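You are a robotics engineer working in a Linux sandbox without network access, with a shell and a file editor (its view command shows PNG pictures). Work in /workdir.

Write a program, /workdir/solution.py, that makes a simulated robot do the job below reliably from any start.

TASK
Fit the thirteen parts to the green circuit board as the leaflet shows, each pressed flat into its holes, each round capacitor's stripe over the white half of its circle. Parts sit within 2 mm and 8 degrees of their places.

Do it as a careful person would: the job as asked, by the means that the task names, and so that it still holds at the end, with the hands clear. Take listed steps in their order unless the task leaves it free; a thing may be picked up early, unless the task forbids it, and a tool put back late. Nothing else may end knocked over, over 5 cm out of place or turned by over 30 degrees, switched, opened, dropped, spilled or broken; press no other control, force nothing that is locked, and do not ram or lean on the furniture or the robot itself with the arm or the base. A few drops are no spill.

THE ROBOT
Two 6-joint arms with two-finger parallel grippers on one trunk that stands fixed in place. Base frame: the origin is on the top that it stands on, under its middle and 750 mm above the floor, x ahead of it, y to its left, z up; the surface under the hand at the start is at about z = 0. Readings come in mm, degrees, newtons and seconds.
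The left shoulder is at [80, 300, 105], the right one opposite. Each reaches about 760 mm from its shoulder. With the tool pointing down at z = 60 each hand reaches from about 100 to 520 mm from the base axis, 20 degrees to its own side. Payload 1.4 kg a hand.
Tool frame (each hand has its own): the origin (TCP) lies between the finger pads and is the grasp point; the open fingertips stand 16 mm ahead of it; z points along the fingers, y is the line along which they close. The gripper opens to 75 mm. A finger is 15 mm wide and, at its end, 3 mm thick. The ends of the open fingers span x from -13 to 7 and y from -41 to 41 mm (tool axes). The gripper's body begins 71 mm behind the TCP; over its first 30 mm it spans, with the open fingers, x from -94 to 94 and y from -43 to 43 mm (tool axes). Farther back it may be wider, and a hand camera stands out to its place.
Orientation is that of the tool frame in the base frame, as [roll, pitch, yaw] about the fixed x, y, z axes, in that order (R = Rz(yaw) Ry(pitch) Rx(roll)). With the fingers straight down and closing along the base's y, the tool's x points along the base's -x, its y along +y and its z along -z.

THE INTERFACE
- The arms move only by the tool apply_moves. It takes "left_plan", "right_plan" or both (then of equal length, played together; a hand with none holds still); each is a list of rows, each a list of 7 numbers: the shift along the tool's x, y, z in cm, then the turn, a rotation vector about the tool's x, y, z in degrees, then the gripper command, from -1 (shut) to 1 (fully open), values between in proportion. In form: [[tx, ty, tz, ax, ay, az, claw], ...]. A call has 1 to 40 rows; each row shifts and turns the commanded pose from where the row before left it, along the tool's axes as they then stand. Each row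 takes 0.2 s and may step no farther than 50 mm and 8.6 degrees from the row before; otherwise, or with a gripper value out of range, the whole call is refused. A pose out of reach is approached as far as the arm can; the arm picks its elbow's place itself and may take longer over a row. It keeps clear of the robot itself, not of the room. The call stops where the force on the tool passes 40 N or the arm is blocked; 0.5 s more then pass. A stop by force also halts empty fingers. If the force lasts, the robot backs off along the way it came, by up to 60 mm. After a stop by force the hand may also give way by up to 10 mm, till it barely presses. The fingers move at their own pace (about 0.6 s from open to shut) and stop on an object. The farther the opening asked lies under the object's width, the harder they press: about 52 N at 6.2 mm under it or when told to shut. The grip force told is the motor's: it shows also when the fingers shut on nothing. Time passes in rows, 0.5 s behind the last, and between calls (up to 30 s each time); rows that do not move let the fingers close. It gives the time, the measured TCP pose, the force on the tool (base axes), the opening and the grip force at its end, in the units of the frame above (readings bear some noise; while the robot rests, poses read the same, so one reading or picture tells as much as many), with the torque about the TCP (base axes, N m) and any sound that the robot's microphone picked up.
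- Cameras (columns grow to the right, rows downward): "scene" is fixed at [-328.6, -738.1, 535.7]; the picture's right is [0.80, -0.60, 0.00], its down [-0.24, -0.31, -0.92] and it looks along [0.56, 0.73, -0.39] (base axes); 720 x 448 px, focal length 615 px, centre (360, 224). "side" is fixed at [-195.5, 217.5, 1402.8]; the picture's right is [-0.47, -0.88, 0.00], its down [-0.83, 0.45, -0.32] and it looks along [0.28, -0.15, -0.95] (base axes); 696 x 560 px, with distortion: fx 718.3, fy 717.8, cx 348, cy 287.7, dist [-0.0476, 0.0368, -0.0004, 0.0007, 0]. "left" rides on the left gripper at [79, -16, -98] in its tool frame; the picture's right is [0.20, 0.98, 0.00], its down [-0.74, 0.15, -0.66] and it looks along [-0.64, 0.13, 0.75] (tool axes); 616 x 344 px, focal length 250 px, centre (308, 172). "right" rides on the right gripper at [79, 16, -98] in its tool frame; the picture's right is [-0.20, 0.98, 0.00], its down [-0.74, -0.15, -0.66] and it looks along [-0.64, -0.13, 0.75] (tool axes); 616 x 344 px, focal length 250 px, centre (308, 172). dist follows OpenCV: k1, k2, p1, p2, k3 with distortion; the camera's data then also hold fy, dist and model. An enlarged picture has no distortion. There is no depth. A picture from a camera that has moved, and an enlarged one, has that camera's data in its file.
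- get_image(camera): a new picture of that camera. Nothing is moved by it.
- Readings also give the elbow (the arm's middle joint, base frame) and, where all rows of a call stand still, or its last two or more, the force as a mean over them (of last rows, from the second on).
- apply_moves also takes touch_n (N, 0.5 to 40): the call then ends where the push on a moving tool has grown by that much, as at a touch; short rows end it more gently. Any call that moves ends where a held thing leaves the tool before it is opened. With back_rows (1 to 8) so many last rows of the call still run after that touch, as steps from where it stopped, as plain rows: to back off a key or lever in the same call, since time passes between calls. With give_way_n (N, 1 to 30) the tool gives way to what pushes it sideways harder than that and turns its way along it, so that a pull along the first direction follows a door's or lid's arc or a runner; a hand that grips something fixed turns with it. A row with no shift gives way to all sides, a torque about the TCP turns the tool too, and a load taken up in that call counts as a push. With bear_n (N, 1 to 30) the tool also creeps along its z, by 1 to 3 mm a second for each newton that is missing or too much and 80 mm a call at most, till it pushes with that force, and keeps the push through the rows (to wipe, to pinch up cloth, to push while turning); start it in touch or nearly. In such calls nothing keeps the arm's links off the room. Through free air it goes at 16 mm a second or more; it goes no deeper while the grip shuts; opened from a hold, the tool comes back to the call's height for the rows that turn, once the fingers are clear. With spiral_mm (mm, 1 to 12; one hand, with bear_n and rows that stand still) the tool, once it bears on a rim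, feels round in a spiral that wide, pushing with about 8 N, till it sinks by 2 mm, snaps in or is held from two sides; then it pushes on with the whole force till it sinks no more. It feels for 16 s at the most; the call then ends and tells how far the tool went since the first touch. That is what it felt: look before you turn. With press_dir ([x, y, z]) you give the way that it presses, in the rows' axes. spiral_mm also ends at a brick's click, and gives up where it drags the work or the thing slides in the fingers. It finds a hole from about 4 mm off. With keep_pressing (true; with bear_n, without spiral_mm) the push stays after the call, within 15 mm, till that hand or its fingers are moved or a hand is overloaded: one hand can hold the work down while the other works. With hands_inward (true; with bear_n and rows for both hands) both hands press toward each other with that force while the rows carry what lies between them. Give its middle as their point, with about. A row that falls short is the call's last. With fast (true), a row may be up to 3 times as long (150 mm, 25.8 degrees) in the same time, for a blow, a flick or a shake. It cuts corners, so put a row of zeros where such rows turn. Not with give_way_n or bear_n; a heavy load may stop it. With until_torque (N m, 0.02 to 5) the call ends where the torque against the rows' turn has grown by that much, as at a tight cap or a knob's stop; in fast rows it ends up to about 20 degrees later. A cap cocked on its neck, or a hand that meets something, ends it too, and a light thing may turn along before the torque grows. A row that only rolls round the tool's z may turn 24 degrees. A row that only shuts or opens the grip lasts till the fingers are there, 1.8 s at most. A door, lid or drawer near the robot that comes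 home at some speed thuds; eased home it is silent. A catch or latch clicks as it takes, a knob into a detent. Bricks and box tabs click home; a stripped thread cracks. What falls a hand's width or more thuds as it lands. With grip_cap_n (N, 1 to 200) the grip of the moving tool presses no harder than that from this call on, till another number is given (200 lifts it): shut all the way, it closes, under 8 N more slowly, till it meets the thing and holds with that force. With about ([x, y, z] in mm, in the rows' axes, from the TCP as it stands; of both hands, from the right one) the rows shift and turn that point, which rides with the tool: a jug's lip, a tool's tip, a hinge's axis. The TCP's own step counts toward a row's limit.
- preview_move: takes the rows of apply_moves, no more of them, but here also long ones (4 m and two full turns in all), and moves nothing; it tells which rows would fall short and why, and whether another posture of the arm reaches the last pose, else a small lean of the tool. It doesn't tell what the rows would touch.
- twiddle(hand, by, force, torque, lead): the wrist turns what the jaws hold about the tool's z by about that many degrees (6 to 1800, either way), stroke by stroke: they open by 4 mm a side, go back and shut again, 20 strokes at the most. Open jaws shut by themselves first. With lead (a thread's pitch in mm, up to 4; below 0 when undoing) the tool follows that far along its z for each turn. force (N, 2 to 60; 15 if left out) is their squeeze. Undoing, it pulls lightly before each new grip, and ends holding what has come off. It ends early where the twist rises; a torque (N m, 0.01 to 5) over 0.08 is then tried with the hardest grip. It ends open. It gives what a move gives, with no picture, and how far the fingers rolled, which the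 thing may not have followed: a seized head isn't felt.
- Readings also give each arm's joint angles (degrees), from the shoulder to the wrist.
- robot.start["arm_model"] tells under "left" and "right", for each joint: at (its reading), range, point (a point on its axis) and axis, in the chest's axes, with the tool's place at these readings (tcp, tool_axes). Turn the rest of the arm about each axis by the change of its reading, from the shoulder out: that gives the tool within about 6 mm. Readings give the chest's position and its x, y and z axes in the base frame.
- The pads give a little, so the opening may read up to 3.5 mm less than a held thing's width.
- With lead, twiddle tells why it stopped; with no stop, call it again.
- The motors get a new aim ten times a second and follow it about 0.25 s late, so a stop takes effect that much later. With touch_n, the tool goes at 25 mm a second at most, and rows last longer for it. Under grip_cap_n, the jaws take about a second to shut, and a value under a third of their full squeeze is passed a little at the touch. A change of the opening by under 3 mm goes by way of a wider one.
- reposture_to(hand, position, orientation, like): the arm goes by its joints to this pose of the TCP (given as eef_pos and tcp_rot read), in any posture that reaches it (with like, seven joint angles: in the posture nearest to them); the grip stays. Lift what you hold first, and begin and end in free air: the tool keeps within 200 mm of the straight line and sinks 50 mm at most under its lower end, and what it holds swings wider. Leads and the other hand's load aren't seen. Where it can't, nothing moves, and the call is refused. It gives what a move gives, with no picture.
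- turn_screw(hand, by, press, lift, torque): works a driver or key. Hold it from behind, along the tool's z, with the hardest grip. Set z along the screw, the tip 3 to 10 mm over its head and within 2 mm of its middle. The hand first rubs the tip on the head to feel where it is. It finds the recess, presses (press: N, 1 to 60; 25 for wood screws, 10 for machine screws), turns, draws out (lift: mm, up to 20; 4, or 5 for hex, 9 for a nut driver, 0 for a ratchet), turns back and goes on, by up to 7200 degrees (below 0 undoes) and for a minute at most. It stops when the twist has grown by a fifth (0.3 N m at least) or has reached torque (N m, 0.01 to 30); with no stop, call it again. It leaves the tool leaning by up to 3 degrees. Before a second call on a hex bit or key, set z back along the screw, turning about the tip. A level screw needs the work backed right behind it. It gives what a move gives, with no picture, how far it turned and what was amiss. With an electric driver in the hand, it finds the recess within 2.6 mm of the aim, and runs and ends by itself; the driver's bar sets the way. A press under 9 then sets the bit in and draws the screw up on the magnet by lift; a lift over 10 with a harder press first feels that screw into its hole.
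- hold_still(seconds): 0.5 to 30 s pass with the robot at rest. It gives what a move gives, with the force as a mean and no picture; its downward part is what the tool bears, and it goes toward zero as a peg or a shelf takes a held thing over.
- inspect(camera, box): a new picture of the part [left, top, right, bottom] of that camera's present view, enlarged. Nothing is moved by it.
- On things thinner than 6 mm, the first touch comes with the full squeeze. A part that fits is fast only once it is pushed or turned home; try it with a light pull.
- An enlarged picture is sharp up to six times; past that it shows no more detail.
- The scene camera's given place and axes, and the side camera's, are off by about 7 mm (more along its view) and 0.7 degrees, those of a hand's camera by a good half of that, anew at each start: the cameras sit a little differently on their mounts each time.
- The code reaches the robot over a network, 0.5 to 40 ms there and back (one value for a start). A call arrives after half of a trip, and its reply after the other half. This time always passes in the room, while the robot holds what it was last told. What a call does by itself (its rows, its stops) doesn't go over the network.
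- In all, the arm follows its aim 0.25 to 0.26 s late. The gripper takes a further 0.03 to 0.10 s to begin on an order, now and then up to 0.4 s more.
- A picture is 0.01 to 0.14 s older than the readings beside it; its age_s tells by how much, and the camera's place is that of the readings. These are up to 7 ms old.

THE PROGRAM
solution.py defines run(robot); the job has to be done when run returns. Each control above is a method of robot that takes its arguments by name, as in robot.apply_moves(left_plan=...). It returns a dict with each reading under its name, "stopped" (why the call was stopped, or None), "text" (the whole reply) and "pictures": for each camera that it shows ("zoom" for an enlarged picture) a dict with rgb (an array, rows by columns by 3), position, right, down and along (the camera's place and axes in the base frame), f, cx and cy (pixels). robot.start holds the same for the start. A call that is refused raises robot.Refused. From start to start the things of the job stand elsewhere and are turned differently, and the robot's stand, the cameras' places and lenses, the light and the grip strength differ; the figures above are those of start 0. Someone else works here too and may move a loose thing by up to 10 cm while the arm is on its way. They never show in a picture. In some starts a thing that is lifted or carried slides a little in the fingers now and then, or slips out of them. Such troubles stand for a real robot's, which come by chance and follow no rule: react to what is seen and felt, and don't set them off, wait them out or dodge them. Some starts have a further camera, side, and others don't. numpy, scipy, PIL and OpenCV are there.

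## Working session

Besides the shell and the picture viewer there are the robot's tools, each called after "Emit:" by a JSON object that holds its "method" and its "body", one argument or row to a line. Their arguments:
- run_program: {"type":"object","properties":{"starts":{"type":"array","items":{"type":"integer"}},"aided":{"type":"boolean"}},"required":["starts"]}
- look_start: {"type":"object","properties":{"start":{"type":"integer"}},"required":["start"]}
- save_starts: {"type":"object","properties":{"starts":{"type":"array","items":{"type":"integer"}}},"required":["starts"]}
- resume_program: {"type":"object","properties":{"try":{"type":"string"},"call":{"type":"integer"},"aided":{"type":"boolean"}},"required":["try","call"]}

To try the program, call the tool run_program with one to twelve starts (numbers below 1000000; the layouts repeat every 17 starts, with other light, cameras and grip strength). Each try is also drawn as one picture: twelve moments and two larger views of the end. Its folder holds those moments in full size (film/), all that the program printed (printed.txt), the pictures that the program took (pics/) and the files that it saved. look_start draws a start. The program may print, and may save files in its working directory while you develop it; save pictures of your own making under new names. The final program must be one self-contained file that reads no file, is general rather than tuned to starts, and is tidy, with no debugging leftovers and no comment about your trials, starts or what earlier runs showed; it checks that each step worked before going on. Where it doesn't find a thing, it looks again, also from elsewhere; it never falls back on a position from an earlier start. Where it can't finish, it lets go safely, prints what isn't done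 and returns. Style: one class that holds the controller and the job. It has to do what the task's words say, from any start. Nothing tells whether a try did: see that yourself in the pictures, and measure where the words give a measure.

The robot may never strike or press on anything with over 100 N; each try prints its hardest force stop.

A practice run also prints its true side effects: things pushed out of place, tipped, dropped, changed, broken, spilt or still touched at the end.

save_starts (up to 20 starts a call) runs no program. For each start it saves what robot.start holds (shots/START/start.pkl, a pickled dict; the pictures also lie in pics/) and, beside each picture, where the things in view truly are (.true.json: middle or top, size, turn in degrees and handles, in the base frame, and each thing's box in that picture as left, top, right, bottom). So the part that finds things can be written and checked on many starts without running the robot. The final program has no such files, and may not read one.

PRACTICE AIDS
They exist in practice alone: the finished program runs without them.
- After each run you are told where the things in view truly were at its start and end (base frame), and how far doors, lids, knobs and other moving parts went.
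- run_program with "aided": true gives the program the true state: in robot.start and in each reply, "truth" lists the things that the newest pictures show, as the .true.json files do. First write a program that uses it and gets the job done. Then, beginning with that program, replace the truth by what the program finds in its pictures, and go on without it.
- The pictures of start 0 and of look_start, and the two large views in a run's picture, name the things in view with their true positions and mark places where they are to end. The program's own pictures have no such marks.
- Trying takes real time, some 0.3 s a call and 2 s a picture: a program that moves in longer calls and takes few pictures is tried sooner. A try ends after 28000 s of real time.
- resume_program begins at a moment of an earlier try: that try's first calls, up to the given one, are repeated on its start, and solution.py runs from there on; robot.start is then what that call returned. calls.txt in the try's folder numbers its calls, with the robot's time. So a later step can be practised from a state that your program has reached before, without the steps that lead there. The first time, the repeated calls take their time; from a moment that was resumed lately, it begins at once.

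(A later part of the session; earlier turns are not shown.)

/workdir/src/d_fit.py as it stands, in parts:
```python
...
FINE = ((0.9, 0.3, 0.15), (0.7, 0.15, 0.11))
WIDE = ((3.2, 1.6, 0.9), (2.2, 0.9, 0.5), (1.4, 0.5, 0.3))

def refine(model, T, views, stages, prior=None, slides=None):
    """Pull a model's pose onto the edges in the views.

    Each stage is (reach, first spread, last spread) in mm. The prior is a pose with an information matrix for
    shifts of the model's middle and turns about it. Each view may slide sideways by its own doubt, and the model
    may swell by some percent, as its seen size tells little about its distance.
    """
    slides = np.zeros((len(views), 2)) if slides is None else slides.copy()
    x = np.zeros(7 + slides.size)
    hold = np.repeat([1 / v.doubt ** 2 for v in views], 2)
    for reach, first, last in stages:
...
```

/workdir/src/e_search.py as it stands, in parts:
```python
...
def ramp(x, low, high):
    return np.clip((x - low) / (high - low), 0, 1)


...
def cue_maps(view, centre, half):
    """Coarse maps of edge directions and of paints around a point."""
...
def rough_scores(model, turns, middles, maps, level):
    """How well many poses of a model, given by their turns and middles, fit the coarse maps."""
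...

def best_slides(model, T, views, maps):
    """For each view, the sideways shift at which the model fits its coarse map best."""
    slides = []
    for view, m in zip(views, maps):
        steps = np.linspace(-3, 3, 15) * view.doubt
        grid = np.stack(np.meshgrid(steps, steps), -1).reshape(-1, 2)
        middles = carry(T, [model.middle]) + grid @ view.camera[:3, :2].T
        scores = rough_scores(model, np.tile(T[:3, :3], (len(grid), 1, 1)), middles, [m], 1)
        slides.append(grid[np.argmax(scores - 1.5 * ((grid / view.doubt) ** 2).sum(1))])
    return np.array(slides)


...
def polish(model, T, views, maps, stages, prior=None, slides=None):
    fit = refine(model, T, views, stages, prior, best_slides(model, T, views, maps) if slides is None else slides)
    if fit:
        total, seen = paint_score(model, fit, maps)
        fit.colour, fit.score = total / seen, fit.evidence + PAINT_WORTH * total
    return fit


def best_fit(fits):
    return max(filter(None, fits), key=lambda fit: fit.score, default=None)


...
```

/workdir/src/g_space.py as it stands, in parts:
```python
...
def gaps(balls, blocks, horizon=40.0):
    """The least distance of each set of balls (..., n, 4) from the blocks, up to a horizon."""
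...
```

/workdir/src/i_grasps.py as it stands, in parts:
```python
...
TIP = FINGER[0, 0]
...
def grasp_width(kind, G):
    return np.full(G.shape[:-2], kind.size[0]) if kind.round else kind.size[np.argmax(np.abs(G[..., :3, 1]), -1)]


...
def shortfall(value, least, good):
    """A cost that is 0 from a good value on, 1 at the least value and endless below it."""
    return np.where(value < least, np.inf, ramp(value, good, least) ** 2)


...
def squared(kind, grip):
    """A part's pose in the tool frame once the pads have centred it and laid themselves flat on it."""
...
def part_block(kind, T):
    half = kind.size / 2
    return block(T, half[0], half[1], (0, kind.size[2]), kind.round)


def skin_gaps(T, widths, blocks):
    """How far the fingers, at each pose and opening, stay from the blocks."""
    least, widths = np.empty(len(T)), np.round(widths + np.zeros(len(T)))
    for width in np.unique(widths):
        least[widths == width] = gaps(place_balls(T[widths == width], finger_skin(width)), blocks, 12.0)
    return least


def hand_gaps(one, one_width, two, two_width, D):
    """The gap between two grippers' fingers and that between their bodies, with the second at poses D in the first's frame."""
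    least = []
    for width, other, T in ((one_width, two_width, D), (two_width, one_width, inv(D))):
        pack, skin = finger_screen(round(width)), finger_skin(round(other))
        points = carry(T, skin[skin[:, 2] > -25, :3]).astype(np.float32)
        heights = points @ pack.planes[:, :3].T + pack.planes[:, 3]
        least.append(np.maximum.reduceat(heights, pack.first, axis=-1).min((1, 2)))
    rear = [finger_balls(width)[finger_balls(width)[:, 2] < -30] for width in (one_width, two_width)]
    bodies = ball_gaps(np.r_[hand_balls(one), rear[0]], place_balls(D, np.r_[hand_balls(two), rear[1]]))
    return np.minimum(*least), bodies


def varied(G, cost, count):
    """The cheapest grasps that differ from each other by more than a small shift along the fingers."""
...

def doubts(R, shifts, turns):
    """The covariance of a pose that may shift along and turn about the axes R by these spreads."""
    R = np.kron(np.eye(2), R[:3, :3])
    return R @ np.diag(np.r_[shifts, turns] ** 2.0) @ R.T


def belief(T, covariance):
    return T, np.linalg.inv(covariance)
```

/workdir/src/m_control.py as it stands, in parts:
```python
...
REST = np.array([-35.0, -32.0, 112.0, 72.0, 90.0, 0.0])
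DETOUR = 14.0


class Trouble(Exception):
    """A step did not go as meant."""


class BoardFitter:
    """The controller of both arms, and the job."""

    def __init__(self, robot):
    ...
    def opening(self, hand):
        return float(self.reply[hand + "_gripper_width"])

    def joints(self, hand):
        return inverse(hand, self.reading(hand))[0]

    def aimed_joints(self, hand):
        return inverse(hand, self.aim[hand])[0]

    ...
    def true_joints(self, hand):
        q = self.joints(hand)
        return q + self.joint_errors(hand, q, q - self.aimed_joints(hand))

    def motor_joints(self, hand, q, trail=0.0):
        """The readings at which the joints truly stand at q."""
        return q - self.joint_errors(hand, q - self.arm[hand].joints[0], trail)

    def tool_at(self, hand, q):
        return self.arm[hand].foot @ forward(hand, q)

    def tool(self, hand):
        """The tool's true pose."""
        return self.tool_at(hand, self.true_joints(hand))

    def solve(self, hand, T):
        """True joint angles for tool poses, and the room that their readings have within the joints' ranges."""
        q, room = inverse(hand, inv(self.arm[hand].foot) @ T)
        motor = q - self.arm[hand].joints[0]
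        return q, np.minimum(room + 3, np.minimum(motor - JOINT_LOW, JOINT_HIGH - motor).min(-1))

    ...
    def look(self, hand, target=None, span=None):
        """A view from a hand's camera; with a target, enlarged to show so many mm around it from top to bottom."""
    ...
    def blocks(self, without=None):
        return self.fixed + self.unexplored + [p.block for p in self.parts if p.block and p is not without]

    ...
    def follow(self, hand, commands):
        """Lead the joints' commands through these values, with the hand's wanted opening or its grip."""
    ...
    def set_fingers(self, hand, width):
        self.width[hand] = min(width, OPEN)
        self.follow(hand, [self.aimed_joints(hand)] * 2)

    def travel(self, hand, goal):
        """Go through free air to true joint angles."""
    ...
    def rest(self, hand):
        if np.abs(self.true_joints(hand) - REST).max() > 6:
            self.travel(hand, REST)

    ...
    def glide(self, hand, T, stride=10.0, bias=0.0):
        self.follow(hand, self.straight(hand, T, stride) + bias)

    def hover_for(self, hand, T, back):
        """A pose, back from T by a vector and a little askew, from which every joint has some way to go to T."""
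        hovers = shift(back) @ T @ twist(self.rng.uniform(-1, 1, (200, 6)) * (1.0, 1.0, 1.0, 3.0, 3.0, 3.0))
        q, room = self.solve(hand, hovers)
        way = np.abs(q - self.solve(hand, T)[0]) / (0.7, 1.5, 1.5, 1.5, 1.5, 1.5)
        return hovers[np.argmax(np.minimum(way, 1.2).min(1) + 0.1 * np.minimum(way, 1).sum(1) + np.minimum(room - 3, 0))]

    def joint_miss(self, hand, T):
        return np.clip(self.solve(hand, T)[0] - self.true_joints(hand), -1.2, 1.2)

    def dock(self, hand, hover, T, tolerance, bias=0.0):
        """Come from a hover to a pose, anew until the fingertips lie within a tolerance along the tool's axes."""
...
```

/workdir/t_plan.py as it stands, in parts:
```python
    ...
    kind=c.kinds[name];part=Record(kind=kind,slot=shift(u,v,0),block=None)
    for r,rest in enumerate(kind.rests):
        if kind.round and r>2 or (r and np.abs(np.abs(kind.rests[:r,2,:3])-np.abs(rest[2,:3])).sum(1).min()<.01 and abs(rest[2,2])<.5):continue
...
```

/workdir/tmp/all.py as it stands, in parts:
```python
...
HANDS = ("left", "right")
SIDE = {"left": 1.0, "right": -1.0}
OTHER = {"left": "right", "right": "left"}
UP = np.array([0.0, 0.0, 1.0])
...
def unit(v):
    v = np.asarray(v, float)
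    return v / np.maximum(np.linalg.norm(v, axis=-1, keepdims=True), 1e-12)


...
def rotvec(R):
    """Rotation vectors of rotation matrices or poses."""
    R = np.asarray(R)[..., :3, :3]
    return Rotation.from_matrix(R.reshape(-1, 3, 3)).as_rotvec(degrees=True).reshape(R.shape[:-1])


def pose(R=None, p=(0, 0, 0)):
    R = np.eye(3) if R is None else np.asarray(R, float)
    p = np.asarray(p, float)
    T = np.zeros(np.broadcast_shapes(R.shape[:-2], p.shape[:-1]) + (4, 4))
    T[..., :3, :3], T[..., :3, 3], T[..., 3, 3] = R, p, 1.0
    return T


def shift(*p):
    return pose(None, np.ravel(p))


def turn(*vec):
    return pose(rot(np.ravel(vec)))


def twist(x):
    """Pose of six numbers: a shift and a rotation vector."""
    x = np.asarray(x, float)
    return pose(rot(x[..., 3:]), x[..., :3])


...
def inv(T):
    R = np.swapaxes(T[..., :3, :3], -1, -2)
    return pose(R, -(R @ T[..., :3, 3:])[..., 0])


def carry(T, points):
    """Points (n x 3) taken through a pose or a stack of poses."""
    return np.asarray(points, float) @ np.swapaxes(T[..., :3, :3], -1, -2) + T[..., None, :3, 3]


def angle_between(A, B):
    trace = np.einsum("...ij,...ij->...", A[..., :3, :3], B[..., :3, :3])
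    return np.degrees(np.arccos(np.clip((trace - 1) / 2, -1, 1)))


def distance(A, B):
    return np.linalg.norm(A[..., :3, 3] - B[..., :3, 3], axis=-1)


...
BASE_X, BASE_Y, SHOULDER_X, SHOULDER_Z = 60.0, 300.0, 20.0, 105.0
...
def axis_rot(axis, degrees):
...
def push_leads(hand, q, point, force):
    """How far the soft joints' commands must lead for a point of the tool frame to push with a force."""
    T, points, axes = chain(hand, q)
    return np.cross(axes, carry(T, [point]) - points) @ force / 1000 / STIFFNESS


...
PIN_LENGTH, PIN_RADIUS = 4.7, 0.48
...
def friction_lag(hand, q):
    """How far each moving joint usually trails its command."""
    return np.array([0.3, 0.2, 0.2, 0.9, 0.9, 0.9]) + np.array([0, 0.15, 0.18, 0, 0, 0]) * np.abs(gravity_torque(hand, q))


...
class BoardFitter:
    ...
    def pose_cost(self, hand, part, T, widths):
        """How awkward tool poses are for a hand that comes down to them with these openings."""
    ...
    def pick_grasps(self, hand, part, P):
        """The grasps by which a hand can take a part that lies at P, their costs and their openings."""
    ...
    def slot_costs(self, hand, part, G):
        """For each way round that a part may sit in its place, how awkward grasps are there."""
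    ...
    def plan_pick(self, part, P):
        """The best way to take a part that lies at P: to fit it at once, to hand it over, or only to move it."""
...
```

```bash
cd /workdir && export OMP_NUM_THREADS=1 && sed -i 's/pack, skin = finger_screen(round(width)), finger_skin(round(other))/pack, skin = finger_screen(round(float(width))), finger_skin(round(float(other)))/' src/i_grasps.py && sed -i 's/    for r,rest in enumerate(kind.rests):/    for r,rest in enumerate(kind.rests if i>=4 else []):/' t_plan.py && timeout 550 python3 t_plan.py
```

```text
coil             up [1. 0. 0.] 4.8s cost 2.4 l area 74 tip [-3.  0.  3.] lean 10 direct inf | B 2.0 area 93 tip [ 0.  0. 12.] tilt 0 gap [ 3.8 58.1] par 0.0 z 104
coil             up [ 0.87  0.5  -0.  ] 7.4s cost 3.0 r area 74 tip [-3. -2.  3.] lean 10 direct inf | B 2.7 area 85 tip [-0.  5. 14.] tilt 20 gap [ 3.9 60.9] par 0.5 z 158
choke            up [1. 0. 0.] 3.8s cost 2.2 l area 155 tip [-7.  0.  5.] lean 10 direct inf | B 2.0 area 155 tip [-0. -2. 12.] tilt 0 gap [ 4.  52.8] par 0.0 z 101
choke            up [0.65 0.   0.76] 0.2s cost 1.2 r area 259 tip [-4.  0.  8.] lean 41 direct 0.0
choke            up [0. 1. 0.] 7.4s cost 2.1 r area 166 tip [-0. -7.  6.] lean 0 direct inf | B 2.0 area 165 tip [-2.  0. 12.] tilt 0 gap [ 4.1 44.1] par 0.0 z 112
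choke            up [0. 0. 1.] 0.2s cost 0.0 l area 259 tip [-4.  0.  8.] lean 0 direct 0.0
choke            up [ 0.  0. -1.] 6.1s cost 2.0 l area 165 tip [-2.  0. 12.] lean 0 direct inf | B 2.0 area 180 tip [-0.  2. 10.] tilt 0 gap [ 4.1 79.3] par 0.0 z 194
choke            up [-0.65  0.    0.76] 0.2s cost 0.8 l area 171 tip [ 0.  0. 11.] lean 21 direct 0.5
choke            up [0. 0. 1.] 0.3s cost 0.0 l area 259 tip [-4.  0.  8.] lean 0 direct 0.0
small capacitor  up [1. 0. 0.] 4.3s cost 2.0 l area 94 tip [-4.  0.  4.] lean 0 direct inf | B 2.0 area 93 tip [ 0.  0. 15.] tilt 0 gap [ 4.5 28.2] par 0.9 z 112
small capacitor  up [ 0.87  0.5  -0.  ] 7.1s cost 2.5 r area 94 tip [-3. -2.  4.] lean 0 direct inf | B 2.5 area 83 tip [ 0. -1. 16.] tilt 10 gap [ 4.2 56.2] par 0.5 z 112
small capacitor  up [1. 0. 0.] 4.2s cost 2.0 l area 94 tip [-4.  0.  4.] lean 0 direct inf | B 2.0 area 93 tip [ 0.  0. 15.] tilt 0 gap [ 4.5 34.9] par 0.9 z 228
small capacitor  up [ 0.87  0.5  -0.  ] 7.1s cost 2.4 r area 94 tip [-3. -2.  4.] lean 0 direct inf | B 2.4 area 83 tip [ 0. -1. 16.] tilt 10 gap [ 4.2 56.2] par 0.5 z 112
small capacitor  up [1. 0. 0.] 4.2s cost 2.0 l area 94 tip [-4.  0.  4.] lean 0 direct inf | B 2.0 area 93 tip [-1. -1. 15.] tilt 0 gap [ 4.5 28.6] par 0.7 z 96
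small capacitor  up [ 0.87  0.5  -0.  ] 7.7s cost 2.7 r area 94 tip [-3. -2.  4.] lean 0 direct inf | B 2.7 area 90 tip [ 5. -5. 16.] tilt 20 gap [ 3.8 49.6] par 0.3 z 113
transformer      up [1. 0. 0.] 7.6s cost 3.6 l area 265 tip [-2.  0.  9.] lean 0 direct inf | B 2.0 area 376 tip [-0. -4. 10.] tilt 0 gap [ 7.8 36.6] par 0.0 z 119
transformer      up [0.68 0.   0.73] 0.2s cost 3.1 r area 265 tip [ 4. -0. 14.] lean 43 direct 0.0
transformer      up [0. 1. 0.] 7.3s cost 4.8 l area 260 tip [-0.  0.  6.] lean 20 direct inf | B 2.1 area 369 tip [ 4. -0. 10.] tilt 0 gap [ 4.4 20.9] par 0.0 z 109
transformer      up [0.   0.76 0.65] 0.1s cost 2.3 r area 302 tip [-0. -6. 14.] lean 40 direct 0.2
transformer      up [0. 0. 1.] 0.2s cost 0.0 r area 376 tip [-0. -4. 10.] lean 0 direct 0.0
transformer      up [ 0.  0. -1.] 10.5s cost 2.1 l area 369 tip [-4.  0. 20.] lean 0 direct inf | B 2.0 area 376 tip [-0. -4. 10.] tilt 0 gap [ 8.2 68.4] par 0.0 z 194
transformer      up [ 0.   -0.76  0.65] 0.2s cost 1.7 l area 249 tip [-0.  7. 18.] lean 30 direct 0.8
transformer      up [-0.68  0.    0.73] 0.2s cost 1.4 l area 214 tip [-0.  0. 15.] lean 23 direct 0.5
transformer      up [0. 0. 1.] 0.2s cost 0.0 r area 376 tip [-0. -4. 10.] lean 0 direct 0.0
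large capacitor  up [1. 0. 0.] 4.8s cost 2.7 l area 150 tip [-6.  0. 11.] lean 10 direct inf | B 2.2 area 192 tip [-0. -2. 12.] tilt 0 gap [ 4.  46.7] par 0.0 z 119
large capacitor  up [ 0.87  0.5  -0.  ] 9.1s cost 2.7 r area 150 tip [-5. -3. 11.] lean 10 direct inf | B 2.2 area 192 tip [ 1. -2. 12.] tilt 0 gap [ 4.  46.7] par 0.0 z 127
silver heat sink up [1. 0. 0.] 5.6s cost 3.4 l area 212 tip [-2.  0.  6.] lean 0 direct inf | B 2.0 area 203 tip [-0. -2. 16.] tilt 0 gap [ 3.9 47.1] par 0.0 z 101
silver heat sink up [0. 1. 0.] 6.7s cost 2.9 l area 136 tip [ 0. -4.  9.] lean 20 direct inf | B 2.0 area 266 tip [ 4. -0. 16.] tilt 0 gap [ 7.6 29.1] par 0.0 z 106
silver heat sink up [0. 0. 1.] 0.2s cost 0.0 r area 256 tip [-0. -2. 12.] lean 0 direct 0.0
silver heat sink up [ 0.  0. -1.] 10.3s cost 2.0 l area 266 tip [-4.  0. 16.] lean 0 direct inf | B 2.0 area 256 tip [-0. -2. 12.] tilt 0 gap [ 7.5 76. ] par 0.0 z 194
silver heat sink up [0. 0. 1.] 0.3s cost 0.0 r area 256 tip [-0. -2. 12.] lean 0 direct 0.0
black heat sink  up [1. 0. 0.] 5.6s cost 3.5 l area 212 tip [-2.  0.  6.] lean 0 direct inf | B 2.1 area 203 tip [-0. -2. 16.] tilt 0 gap [ 3.9 47.1] par 0.0 z 101
black heat sink  up [0. 1. 0.] 6.4s cost 2.9 l area 136 tip [ 0. -4.  9.] lean 20 direct inf | B 2.0 area 266 tip [ 4. -0. 16.] tilt 0 gap [ 7.6 29.1] par 0.0 z 106
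black heat sink  up [0. 0. 1.] 0.3s cost 0.0 r area 230 tip [ 0.  0. 12.] lean 0 direct 0.0
black heat sink  up [ 0.  0. -1.] 10.9s cost 2.0 l area 256 tip [ 0. -2. 20.] lean 0 direct inf | B 2.0 area 266 tip [ 4. -0. 16.] tilt 0 gap [ 7.5 76. ] par 0.0 z 194
black heat sink  up [0. 0. 1.] 0.3s cost 0.0 r area 230 tip [ 0.  0. 12.] lean 0 direct 0.0
```

View /workdir/start0/pics/000_side.png

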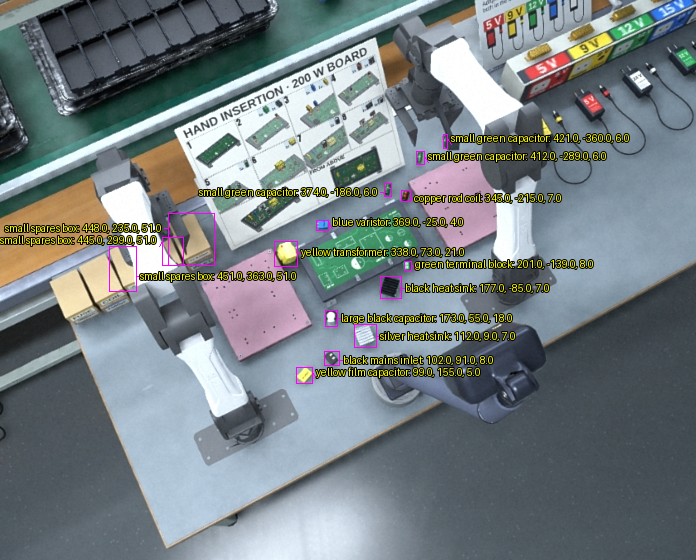

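```bash
cd /workdir && cat > src/q_handle.py <<'EOF'

    # ------------------------------------------------------------ watching a part

    def view_of(self, hand, part, P, margin=12.0):
        model = part.kind.model
        return self.look(hand, carry(P, [model.middle])[0], 2 * (model.radius + margin))

    def screen(self, view, without=None):
        """Tell a view of the parts that may hide things in it."""
        others = [p for p in self.parts if p is not without and p.block and distance(p.pose, view.camera) < 260]
        view.screens = view.screens + [(p.pose, p.kind.model.body) for p in others]
        return view

    def regard(self, hand, part, P, covariance, search):
        """A part's pose as a hand's camera shows it, some mm at most from where it should be."""
        fit = follow_part(part.kind, self.screen(self.view_of(hand, part, P, 8 + search), part), P, covariance, search)
        if not convincing(fit):
            raise Missing(f"the {part.kind.name} is not where it was")
        return fit.pose

    def regard_held(self, hand, part, depth=0.2, view=None):
        """Find how a part lies in the fingers. Its distance from the camera is known to a depth already."""
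        view = view or self.view_of(hand, part, self.tool(hand) @ part.grip)
        P = view.tool @ squared(part.kind, part.grip)
        ray = unit(carry(P, [part.kind.model.middle])[0] - view.camera[:3, 3])
        for loose in (1.0, 3.5):
            covariance = doubts(view.tool, np.full(3, 2.0 * loose), (1.5, 5 * loose, 1.5))
            covariance[:3, :3] += (depth ** 2 - 4) * loose ** 2 * np.outer(ray, ray)
            covariance[3:, 3:] += 100 * part.kind.round * np.outer(P[:3, 2], P[:3, 2])
            fit = follow_part(part.kind, view, P, covariance, 3 * loose)
            if convincing(fit):
                part.grip = inv(view.tool) @ fit.pose
                return fit
        raise Trouble(f"the {part.kind.name} doesn't show in the {hand} hand")

    def regard_board(self, view, board):
        """The board's pose as a close view shows it."""
        fit = refine(self.print_model, board, [view], WIDE + FINE, belief(board, doubts(board, (2.5, 2.5, 2.5), (0.3, 0.3, 0.4))))
        if not fit or fit.support < 0.45:
            raise Trouble("the board's print doesn't show")
        return fit.pose

    def regard_both(self, hand, part, board):
        """See the held part and the board at once: the board's pose, the part's pose and the camera's place."""
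        view = self.look(hand, carry(self.tool(hand) @ part.grip, [[0, 0, 4]])[0], 95)
        P = self.regard_held(hand, part, view=view).pose
        view.screens.append((P, part.kind.model.body))
        return self.regard_board(self.screen(view), board), P, view.camera[:3, 3]

    # ------------------------------------------------------------ taking and letting go

    def lay(self, part, P):
        part.pose, part.block = P, None if P is None else part_block(part.kind, P)

    def holder(self, part):
        return next((hand for hand in HANDS if self.held[hand] is part), None)

    def holds(self, hand):
        part = self.held[hand]
        return abs(self.opening(hand) + 1.2 - grasp_width(part.kind, inv(part.grip))) < 3.6

    def grasp(self, hand, part, P):
        """Shut the fingers on a part that is at P."""
        part.grip, self.held[hand] = squared(part.kind, inv(self.tool(hand)) @ P), part
        self.follow(hand, [self.aimed_joints(hand)] * 2)
        if not self.holds(hand):
            self.held[hand] = None
            self.set_fingers(hand, self.width[hand])
            raise Missing(f"the {hand} fingers missed the {part.kind.name}")
        self.width[hand] = self.opening(hand)

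    def let_go(self, hand, extra):
        """Stop pushing, and open the fingers by so much more than the held part's width."""
        self.follow(hand, [self.joints(hand)])
        part, self.held[hand] = self.held[hand], None
        self.set_fingers(hand, float(grasp_width(part.kind, inv(part.grip))) + extra)

    def rise(self, hand, height):
        """Go straight up, or as much that way as the arm can."""
        T = self.tool(hand)
        inward = unit(((BASE_X, SIDE[hand] * BASE_Y, 0) - T[:3, 3]) * (1, 1, 0))
        goals = pose(None, [share * height * (UP + slant * inward) for slant in (0, 0.3, -0.3, 0.8) for share in (1, 0.7)]) @ T
        self.glide(hand, goals[np.argmax(np.minimum(self.solve(hand, goals)[1], 0))], 9.0)

    def pick(self, part):
        plan = self.plan_pick(part, part.pose)
        if plan is None:
            raise Missing(f"no hand can take the {part.kind.name}")
        hand, kind = plan.hand, part.kind
        self.rest(OTHER[hand])
        self.width[hand] = plan.opening
        T = part.pose @ plan.grasp
        across = unit(UP - T[:3, 1] * T[2, 1])
        back = across * (12 + carry(part.pose, kind.body)[:, 2].max() - carry(T, [[0, 0, TIP]])[0, 2])
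        self.travel(hand, self.solve(hand, self.hover_for(hand, T, back))[0])
        covariance = doubts(np.eye(4), (3, 3, 1), (2, 2, 4))
        covariance[3:, 3:] += 100 * kind.round * np.outer(part.pose[:3, 2], part.pose[:3, 2])
        P = self.regard(hand, part, part.pose, covariance, 8)
        T = P @ unrolled(kind, P, part.pose) @ plan.grasp
        self.lay(part, P)
        hover = self.hover_for(hand, T, back)
        self.glide(hand, hover)
        self.dock(hand, hover, T, (2.0, 1.3, 1.2))
        self.grasp(hand, part, P)
        part.block = None
        self.rise(hand, 30)
        self.regard_held(hand, part, 1.2)

    def hand_over(self, giver, part, plan):
        taker, kind = OTHER[giver], part.kind
        self.rest(taker)
        grip = part.grip
        self.travel(giver, plan.joints)
        P = self.regard_held(giver, part).pose
        if distance(grip, part.grip) > 1.5 or angle_between(grip, part.grip) > 12:
            return
        self.width[taker] = float(grasp_width(kind, plan.taken)) + 12
        self.travel(taker, self.solve(taker, P @ plan.taken @ shift(0, 0, -48))[0])
        covariance = doubts(np.eye(4), (2.5, 2.5, 2.5), (1.5, 1.5, 1.5))
        seen = self.regard(taker, part, P, covariance, 9)
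        T = seen @ unrolled(kind, seen, P) @ plan.taken
        self.glide(taker, T @ shift(0, 0, -22))
        seen = self.regard(taker, part, P, covariance, 9)
        T = seen @ unrolled(kind, seen, P) @ plan.taken
        hover = self.hover_for(taker, T, -16 * T[:3, 2])
        self.glide(taker, hover)
        self.dock(taker, hover, T, (1.2, 1.2, 1.2))
        self.grasp(taker, part, seen)
        self.follow(giver, [self.joints(giver)])
        self.held[giver] = None
        self.set_fingers(giver, self.width[giver] + 13)
        self.glide(taker, self.tool(taker) @ shift(0, 0, -45), 8.0)
        self.regard_held(taker, part, 1.2)
        part.handovers += 1
        self.rest(giver)

    def put_down(self, hand, part):
        """Lay a held part on a free spot of the bench, as it lay before, where both hands can get at it."""
        kind, count = part.kind, 1500
        spots = self.rng.uniform((110, -170, 0), (360, 170, 0), (count, 3))
        room = gaps(np.c_[spots + 20 * UP, np.zeros(count)][:, None], [b for b in self.blocks() if b.pose[2, 3] > -50], 75.0)
        R = axis_rot(2, self.rng.uniform(0, 360, count)) @ part.pose[:3, :3]
        P = pose(R, spots - R @ kind.centre)
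        P[:, 2, 3] -= carry(P, np.r_[kind.body, kind.tips])[:, :, 2].min(1)
        T = shift(0, 0, 1.5) @ P @ inv(part.grip)
        reach = np.min([self.solve(h, T)[1] for h in HANDS], axis=0)
        cost = 4 * shortfall(room - kind.model.radius, 8, 50) + ramp(reach, 25, -20) + np.abs(spots[:, 1]) / 150
        cost += self.pose_cost(hand, part, shift(0, 0, 2) @ T, np.full(count, self.width[hand] + 12))
        best = varied(P, cost, 12)
        if not len(best):
            raise Trouble(f"no free spot for the {kind.name}")
        k = min(best, key=lambda k: cost[k] + self.pick_grasps(OTHER[hand], part, P[k]).cost.min(initial=20))
        self.rest(OTHER[hand])
        self.travel(hand, self.solve(hand, shift(0, 0, 35) @ T[k])[0])
        self.glide(hand, shift(0, 0, -3) @ T[k], 6.0)
        self.let_go(hand, 12)
        self.lay(part, P[k])
        part.sure, part.handovers = False, 0
        self.rise(hand, 45)

    # ------------------------------------------------------------ fitting a held part

    def line_up(self, hand, part, seat, bias):
        """Poise the pins so that the shoulder alone can lower them into their holes.

        Joints stick and slip on small moves, so the hand comes in anew until it lands well. Gives the shoulder's way to go.
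        """
        kind = part.kind
        q = self.solve(hand, seat @ shift(0, 0, PIN_LENGTH) @ inv(part.grip))[0]

        def tips(q):
            return carry(inv(seat) @ self.tool_at(hand, q) @ part.grip, kind.tips)

        sink = (tips(q) - tips(q + SHOULDER))[:, 2].mean()
        poised = self.tool_at(hand, q - SHOULDER * 4.5 / sink)
        hover = self.hover_for(hand, poised, 9 * UP)
        for attempt in range(12):
            self.glide(hand, hover)
            self.glide(hand, poised, 5.0, bias)
            way = tips(self.true_joints(hand))[:, 2].min() / sink
            landing = tips(self.true_joints(hand) + SHOULDER * way)
            if np.linalg.norm((landing - kind.tips)[:, :2], axis=1).max() < 0.45 + 0.06 * attempt:
                break
            bias[:] = np.clip(bias + max(0.7 - 0.1 * attempt, 0.35) * self.joint_miss(hand, poised), -1.5, 1.5)
        return way + 2.0 / sink

    def pushing(self, hand, T, point, force):
        """Joint commands that push down with a force at a point of the tool frame, once the tool is at T."""
        q = self.solve(hand, T)[0]
        lead = push_leads(hand, q, point, -force * UP)
        return self.motor_joints(hand, q, -lead) + lead

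    def press(self, hand, part, seat, force):
        goal = self.pushing(hand, seat @ inv(part.grip), part.grip[:3, 3], force)
        self.follow(hand, np.linspace(self.aimed_joints(hand), goal, 5)[[1, 2, 3, 4, 4]])

    def insert(self, hand, part):
        kind = part.kind
        slot = part.slot @ kind.symmetries[np.argmin(self.slot_costs(hand, part, inv(part.grip)[None]))]
        self.rest(OTHER[hand])
        self.travel(hand, self.solve(hand, self.board @ slot @ shift(0, 0, 45) @ inv(part.grip))[0])
        board = self.regard_both(hand, part, self.board)[0]
        bias = np.zeros(6)
        for attempt in range(14):
            self.glide(hand, board @ slot @ shift(0, 0, 16) @ inv(part.grip), 7.0)
            board = self.regard_both(hand, part, board)[0]
            doubt = self.rng.normal(size=6) * (0.4, 0.4, 0, 0, 0, 12 if kind.round else 0) * (attempt > 3)
            seat = board @ slot @ twist(doubt)
            way = self.line_up(hand, part, seat, bias)
            start = self.aimed_joints(hand)
            way += (self.joints(hand) - start + friction_lag(hand, start)) @ SHOULDER
            self.follow(hand, start + SHOULDER * np.linspace(0, way, 5)[1:, None])
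            for force in (LIGHT_PUSH, FIRM_PUSH, FIRM_PUSH):
                self.press(hand, part, board @ slot, force)
                seen, P, eye = self.regard_both(hand, part, board)
                state = seating(kind, seen @ slot, P, eye)
                if state.home and force == FIRM_PUSH:
                    return self.release(hand, part, slot)
                if not state.entered:
                    break
            part.grip = inv(self.tool(hand)) @ shift(state.to_surface) @ self.tool(hand) @ part.grip
            self.follow(hand, [self.joints(hand)])
        self.rise(hand, 35)
        raise Trouble(f"the {kind.name} did not go into its holes")

    def release(self, hand, part, slot):
        """Let go of a part that sits in its holes, and see from above that it stays there."""
        T, width = self.tool(hand), self.width[hand] + 6
        spare = skin_gaps(T[None], width, [p.block for p in self.parts if p.block])[0]
        self.let_go(hand, 5 + np.clip(2 * (spare - 2), 0, 6))
        self.lay(part, self.board @ slot)
        part.seat, part.fitted = slot, True
        self.rise(hand, 12 + carry(part.pose, part.kind.body)[:, 2].max() - carry(T, [[0, 0, TIP]])[0, 2])
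EOF
python3 - <<'EOF'
import re
p='/workdir/src/e_search.py';s=open(p).read()
s=s.replace('''def best_slides(model, T, views, maps):
    """For each view, the sideways shift at which the model fits its coarse map best."""
    slides = []
    for view, m in zip(views, maps):
        steps = np.linspace(-3, 3, 15) * view.doubt
        grid = np.stack(np.meshgrid(steps, steps), -1).reshape(-1, 2)
        middles = carry(T, [model.middle]) + grid @ view.camera[:3, :2].T
        scores = rough_scores(model, np.tile(T[:3, :3], (len(grid), 1, 1)), middles, [m], 1)
        slides.append(grid[np.argmax(scores - 1.5 * ((grid / view.doubt) ** 2).sum(1))])
    return np.array(slides)
''','''def best_slide(model, T, view, cues, doubt):
    """The sideways shift at which a model fits a view's coarse maps best."""
    steps = np.linspace(-3, 3, 21) * doubt
    grid = np.stack(np.meshgrid(steps, steps), -1).reshape(-1, 2)
    middles = carry(T, [model.middle]) + grid @ view.camera[:3, :2].T
    scores = rough_scores(model, np.tile(T[:3, :3], (len(grid), 1, 1)), middles, [cues], 1)
    return grid[np.argmax(scores - 1.5 * ((grid / doubt) ** 2).sum(1))]
''')
s=s.replace('''    fit = refine(model, T, views, stages, prior, best_slides(model, T, views, maps) if slides is None else slides)
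''','''    if slides is None:
        slides = np.array([best_slide(model, T, view, cues, view.doubt) for view, cues in zip(views, maps)])
    fit = refine(model, T, views, stages, prior, slides)
''')
s+='''

def convincing(fit):
    return bool(fit) and fit.support > 0.5 and fit.colour > 0.1


def follow_part(kind, view, P, covariance, search):
    """The best fit of a part in one view, near a pose P that is known with a covariance."""
    model, prior = kind.model, belief(P, covariance)
    maps = [cue_maps(view, carry(P, [model.middle])[0], model.radius + search + 3)]
    slid = shift(view.camera[:3, :2] @ best_slide(model, P, view, maps[0], search / 3)) @ P
    starts = ((P, FINE[:1] + FINE), (P, WIDE + FINE), (slid, WIDE[1:] + FINE))
    fits = [polish(model, T, [view], maps, stages, prior, np.zeros((1, 2))) for T, stages in starts]
    for fit in filter(None, fits):
        change = np.r_[(carry(fit.pose, [model.middle]) - carry(P, [model.middle]))[0], rotvec(fit.pose @ inv(P))]
        fit.score -= 0.5 * change @ prior[1] @ change
    return best_fit(fits)
'''
open(p,'w').write(s)
p='/workdir/src/i_grasps.py';s=open(p).read()
a=s.index('\n\ndef doubts(');tail=s[a:];s=s[:a]
s+='''

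def unrolled(kind, P, former):
    """The turn about its own axis that takes a round part's frame from P back to its former roll."""
    return turn(0, 0, rotvec(inv(P) @ former)[2] * kind.round)


def seating(kind, seat, P, eye):
    """What one view tells about a held part that is pushed against its seat; only its distance from the eye is unsure."""
    E = inv(seat) @ P
    ray = unit(E[:3, 3] - carry(inv(seat), [eye])[0])
    off = carry(E, kind.tips) - kind.tips
    depths = np.linspace(-4, 4, 81)
    moved = off + depths[:, None, None] * ray
    stray, height = np.linalg.norm(moved[..., :2].mean(1), axis=-1), moved[..., 2].mean(1)
    tilt = np.degrees(np.arccos(min(E[2, 2], 1.0)))
    return Record(home=((stray < 0.5) & (np.abs(height) < 0.6)).any() and tilt < 5, entered=((stray < 0.7) & (height < 4.0)).any(),
                  to_surface=seat[:3, :3] @ ray * np.clip((PIN_LENGTH - off[:, 2].min()) / ray[2], -3, 3),
                  off=off.mean(0), ray=ray, turn=rotvec(E))
'''
open(p,'w').write(s)
p='/workdir/src/d_fit.py';s=open(p).read()
s=s.replace('\n\ndef refine(',tail+'\n\ndef refine(')
open(p,'w').write(s)
p='/workdir/src/m_control.py';s=open(p).read()
s=s.replace('''DETOUR = 14.0
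''','''SHOULDER = np.array([0.0, 1, 0, 0, 0, 0])
LIGHT_PUSH, FIRM_PUSH = 5.0, 15.0
DETOUR = 14.0
''')
s=s.replace('''    """A step did not go as meant."""
''','''    """A step did not go as meant."""


class Missing(Trouble):
    """A part does not lie as it was thought to."""
''')
open(p,'w').write(s)
EOF
grep -n "best_slides" -r src *.py | head
```

```text
solution.py:698:def best_slides(model, T, views, maps):
solution.py:723:    fit = refine(model, T, views, stages, prior, best_slides(model, T, views, maps) if slides is None else slides)
```

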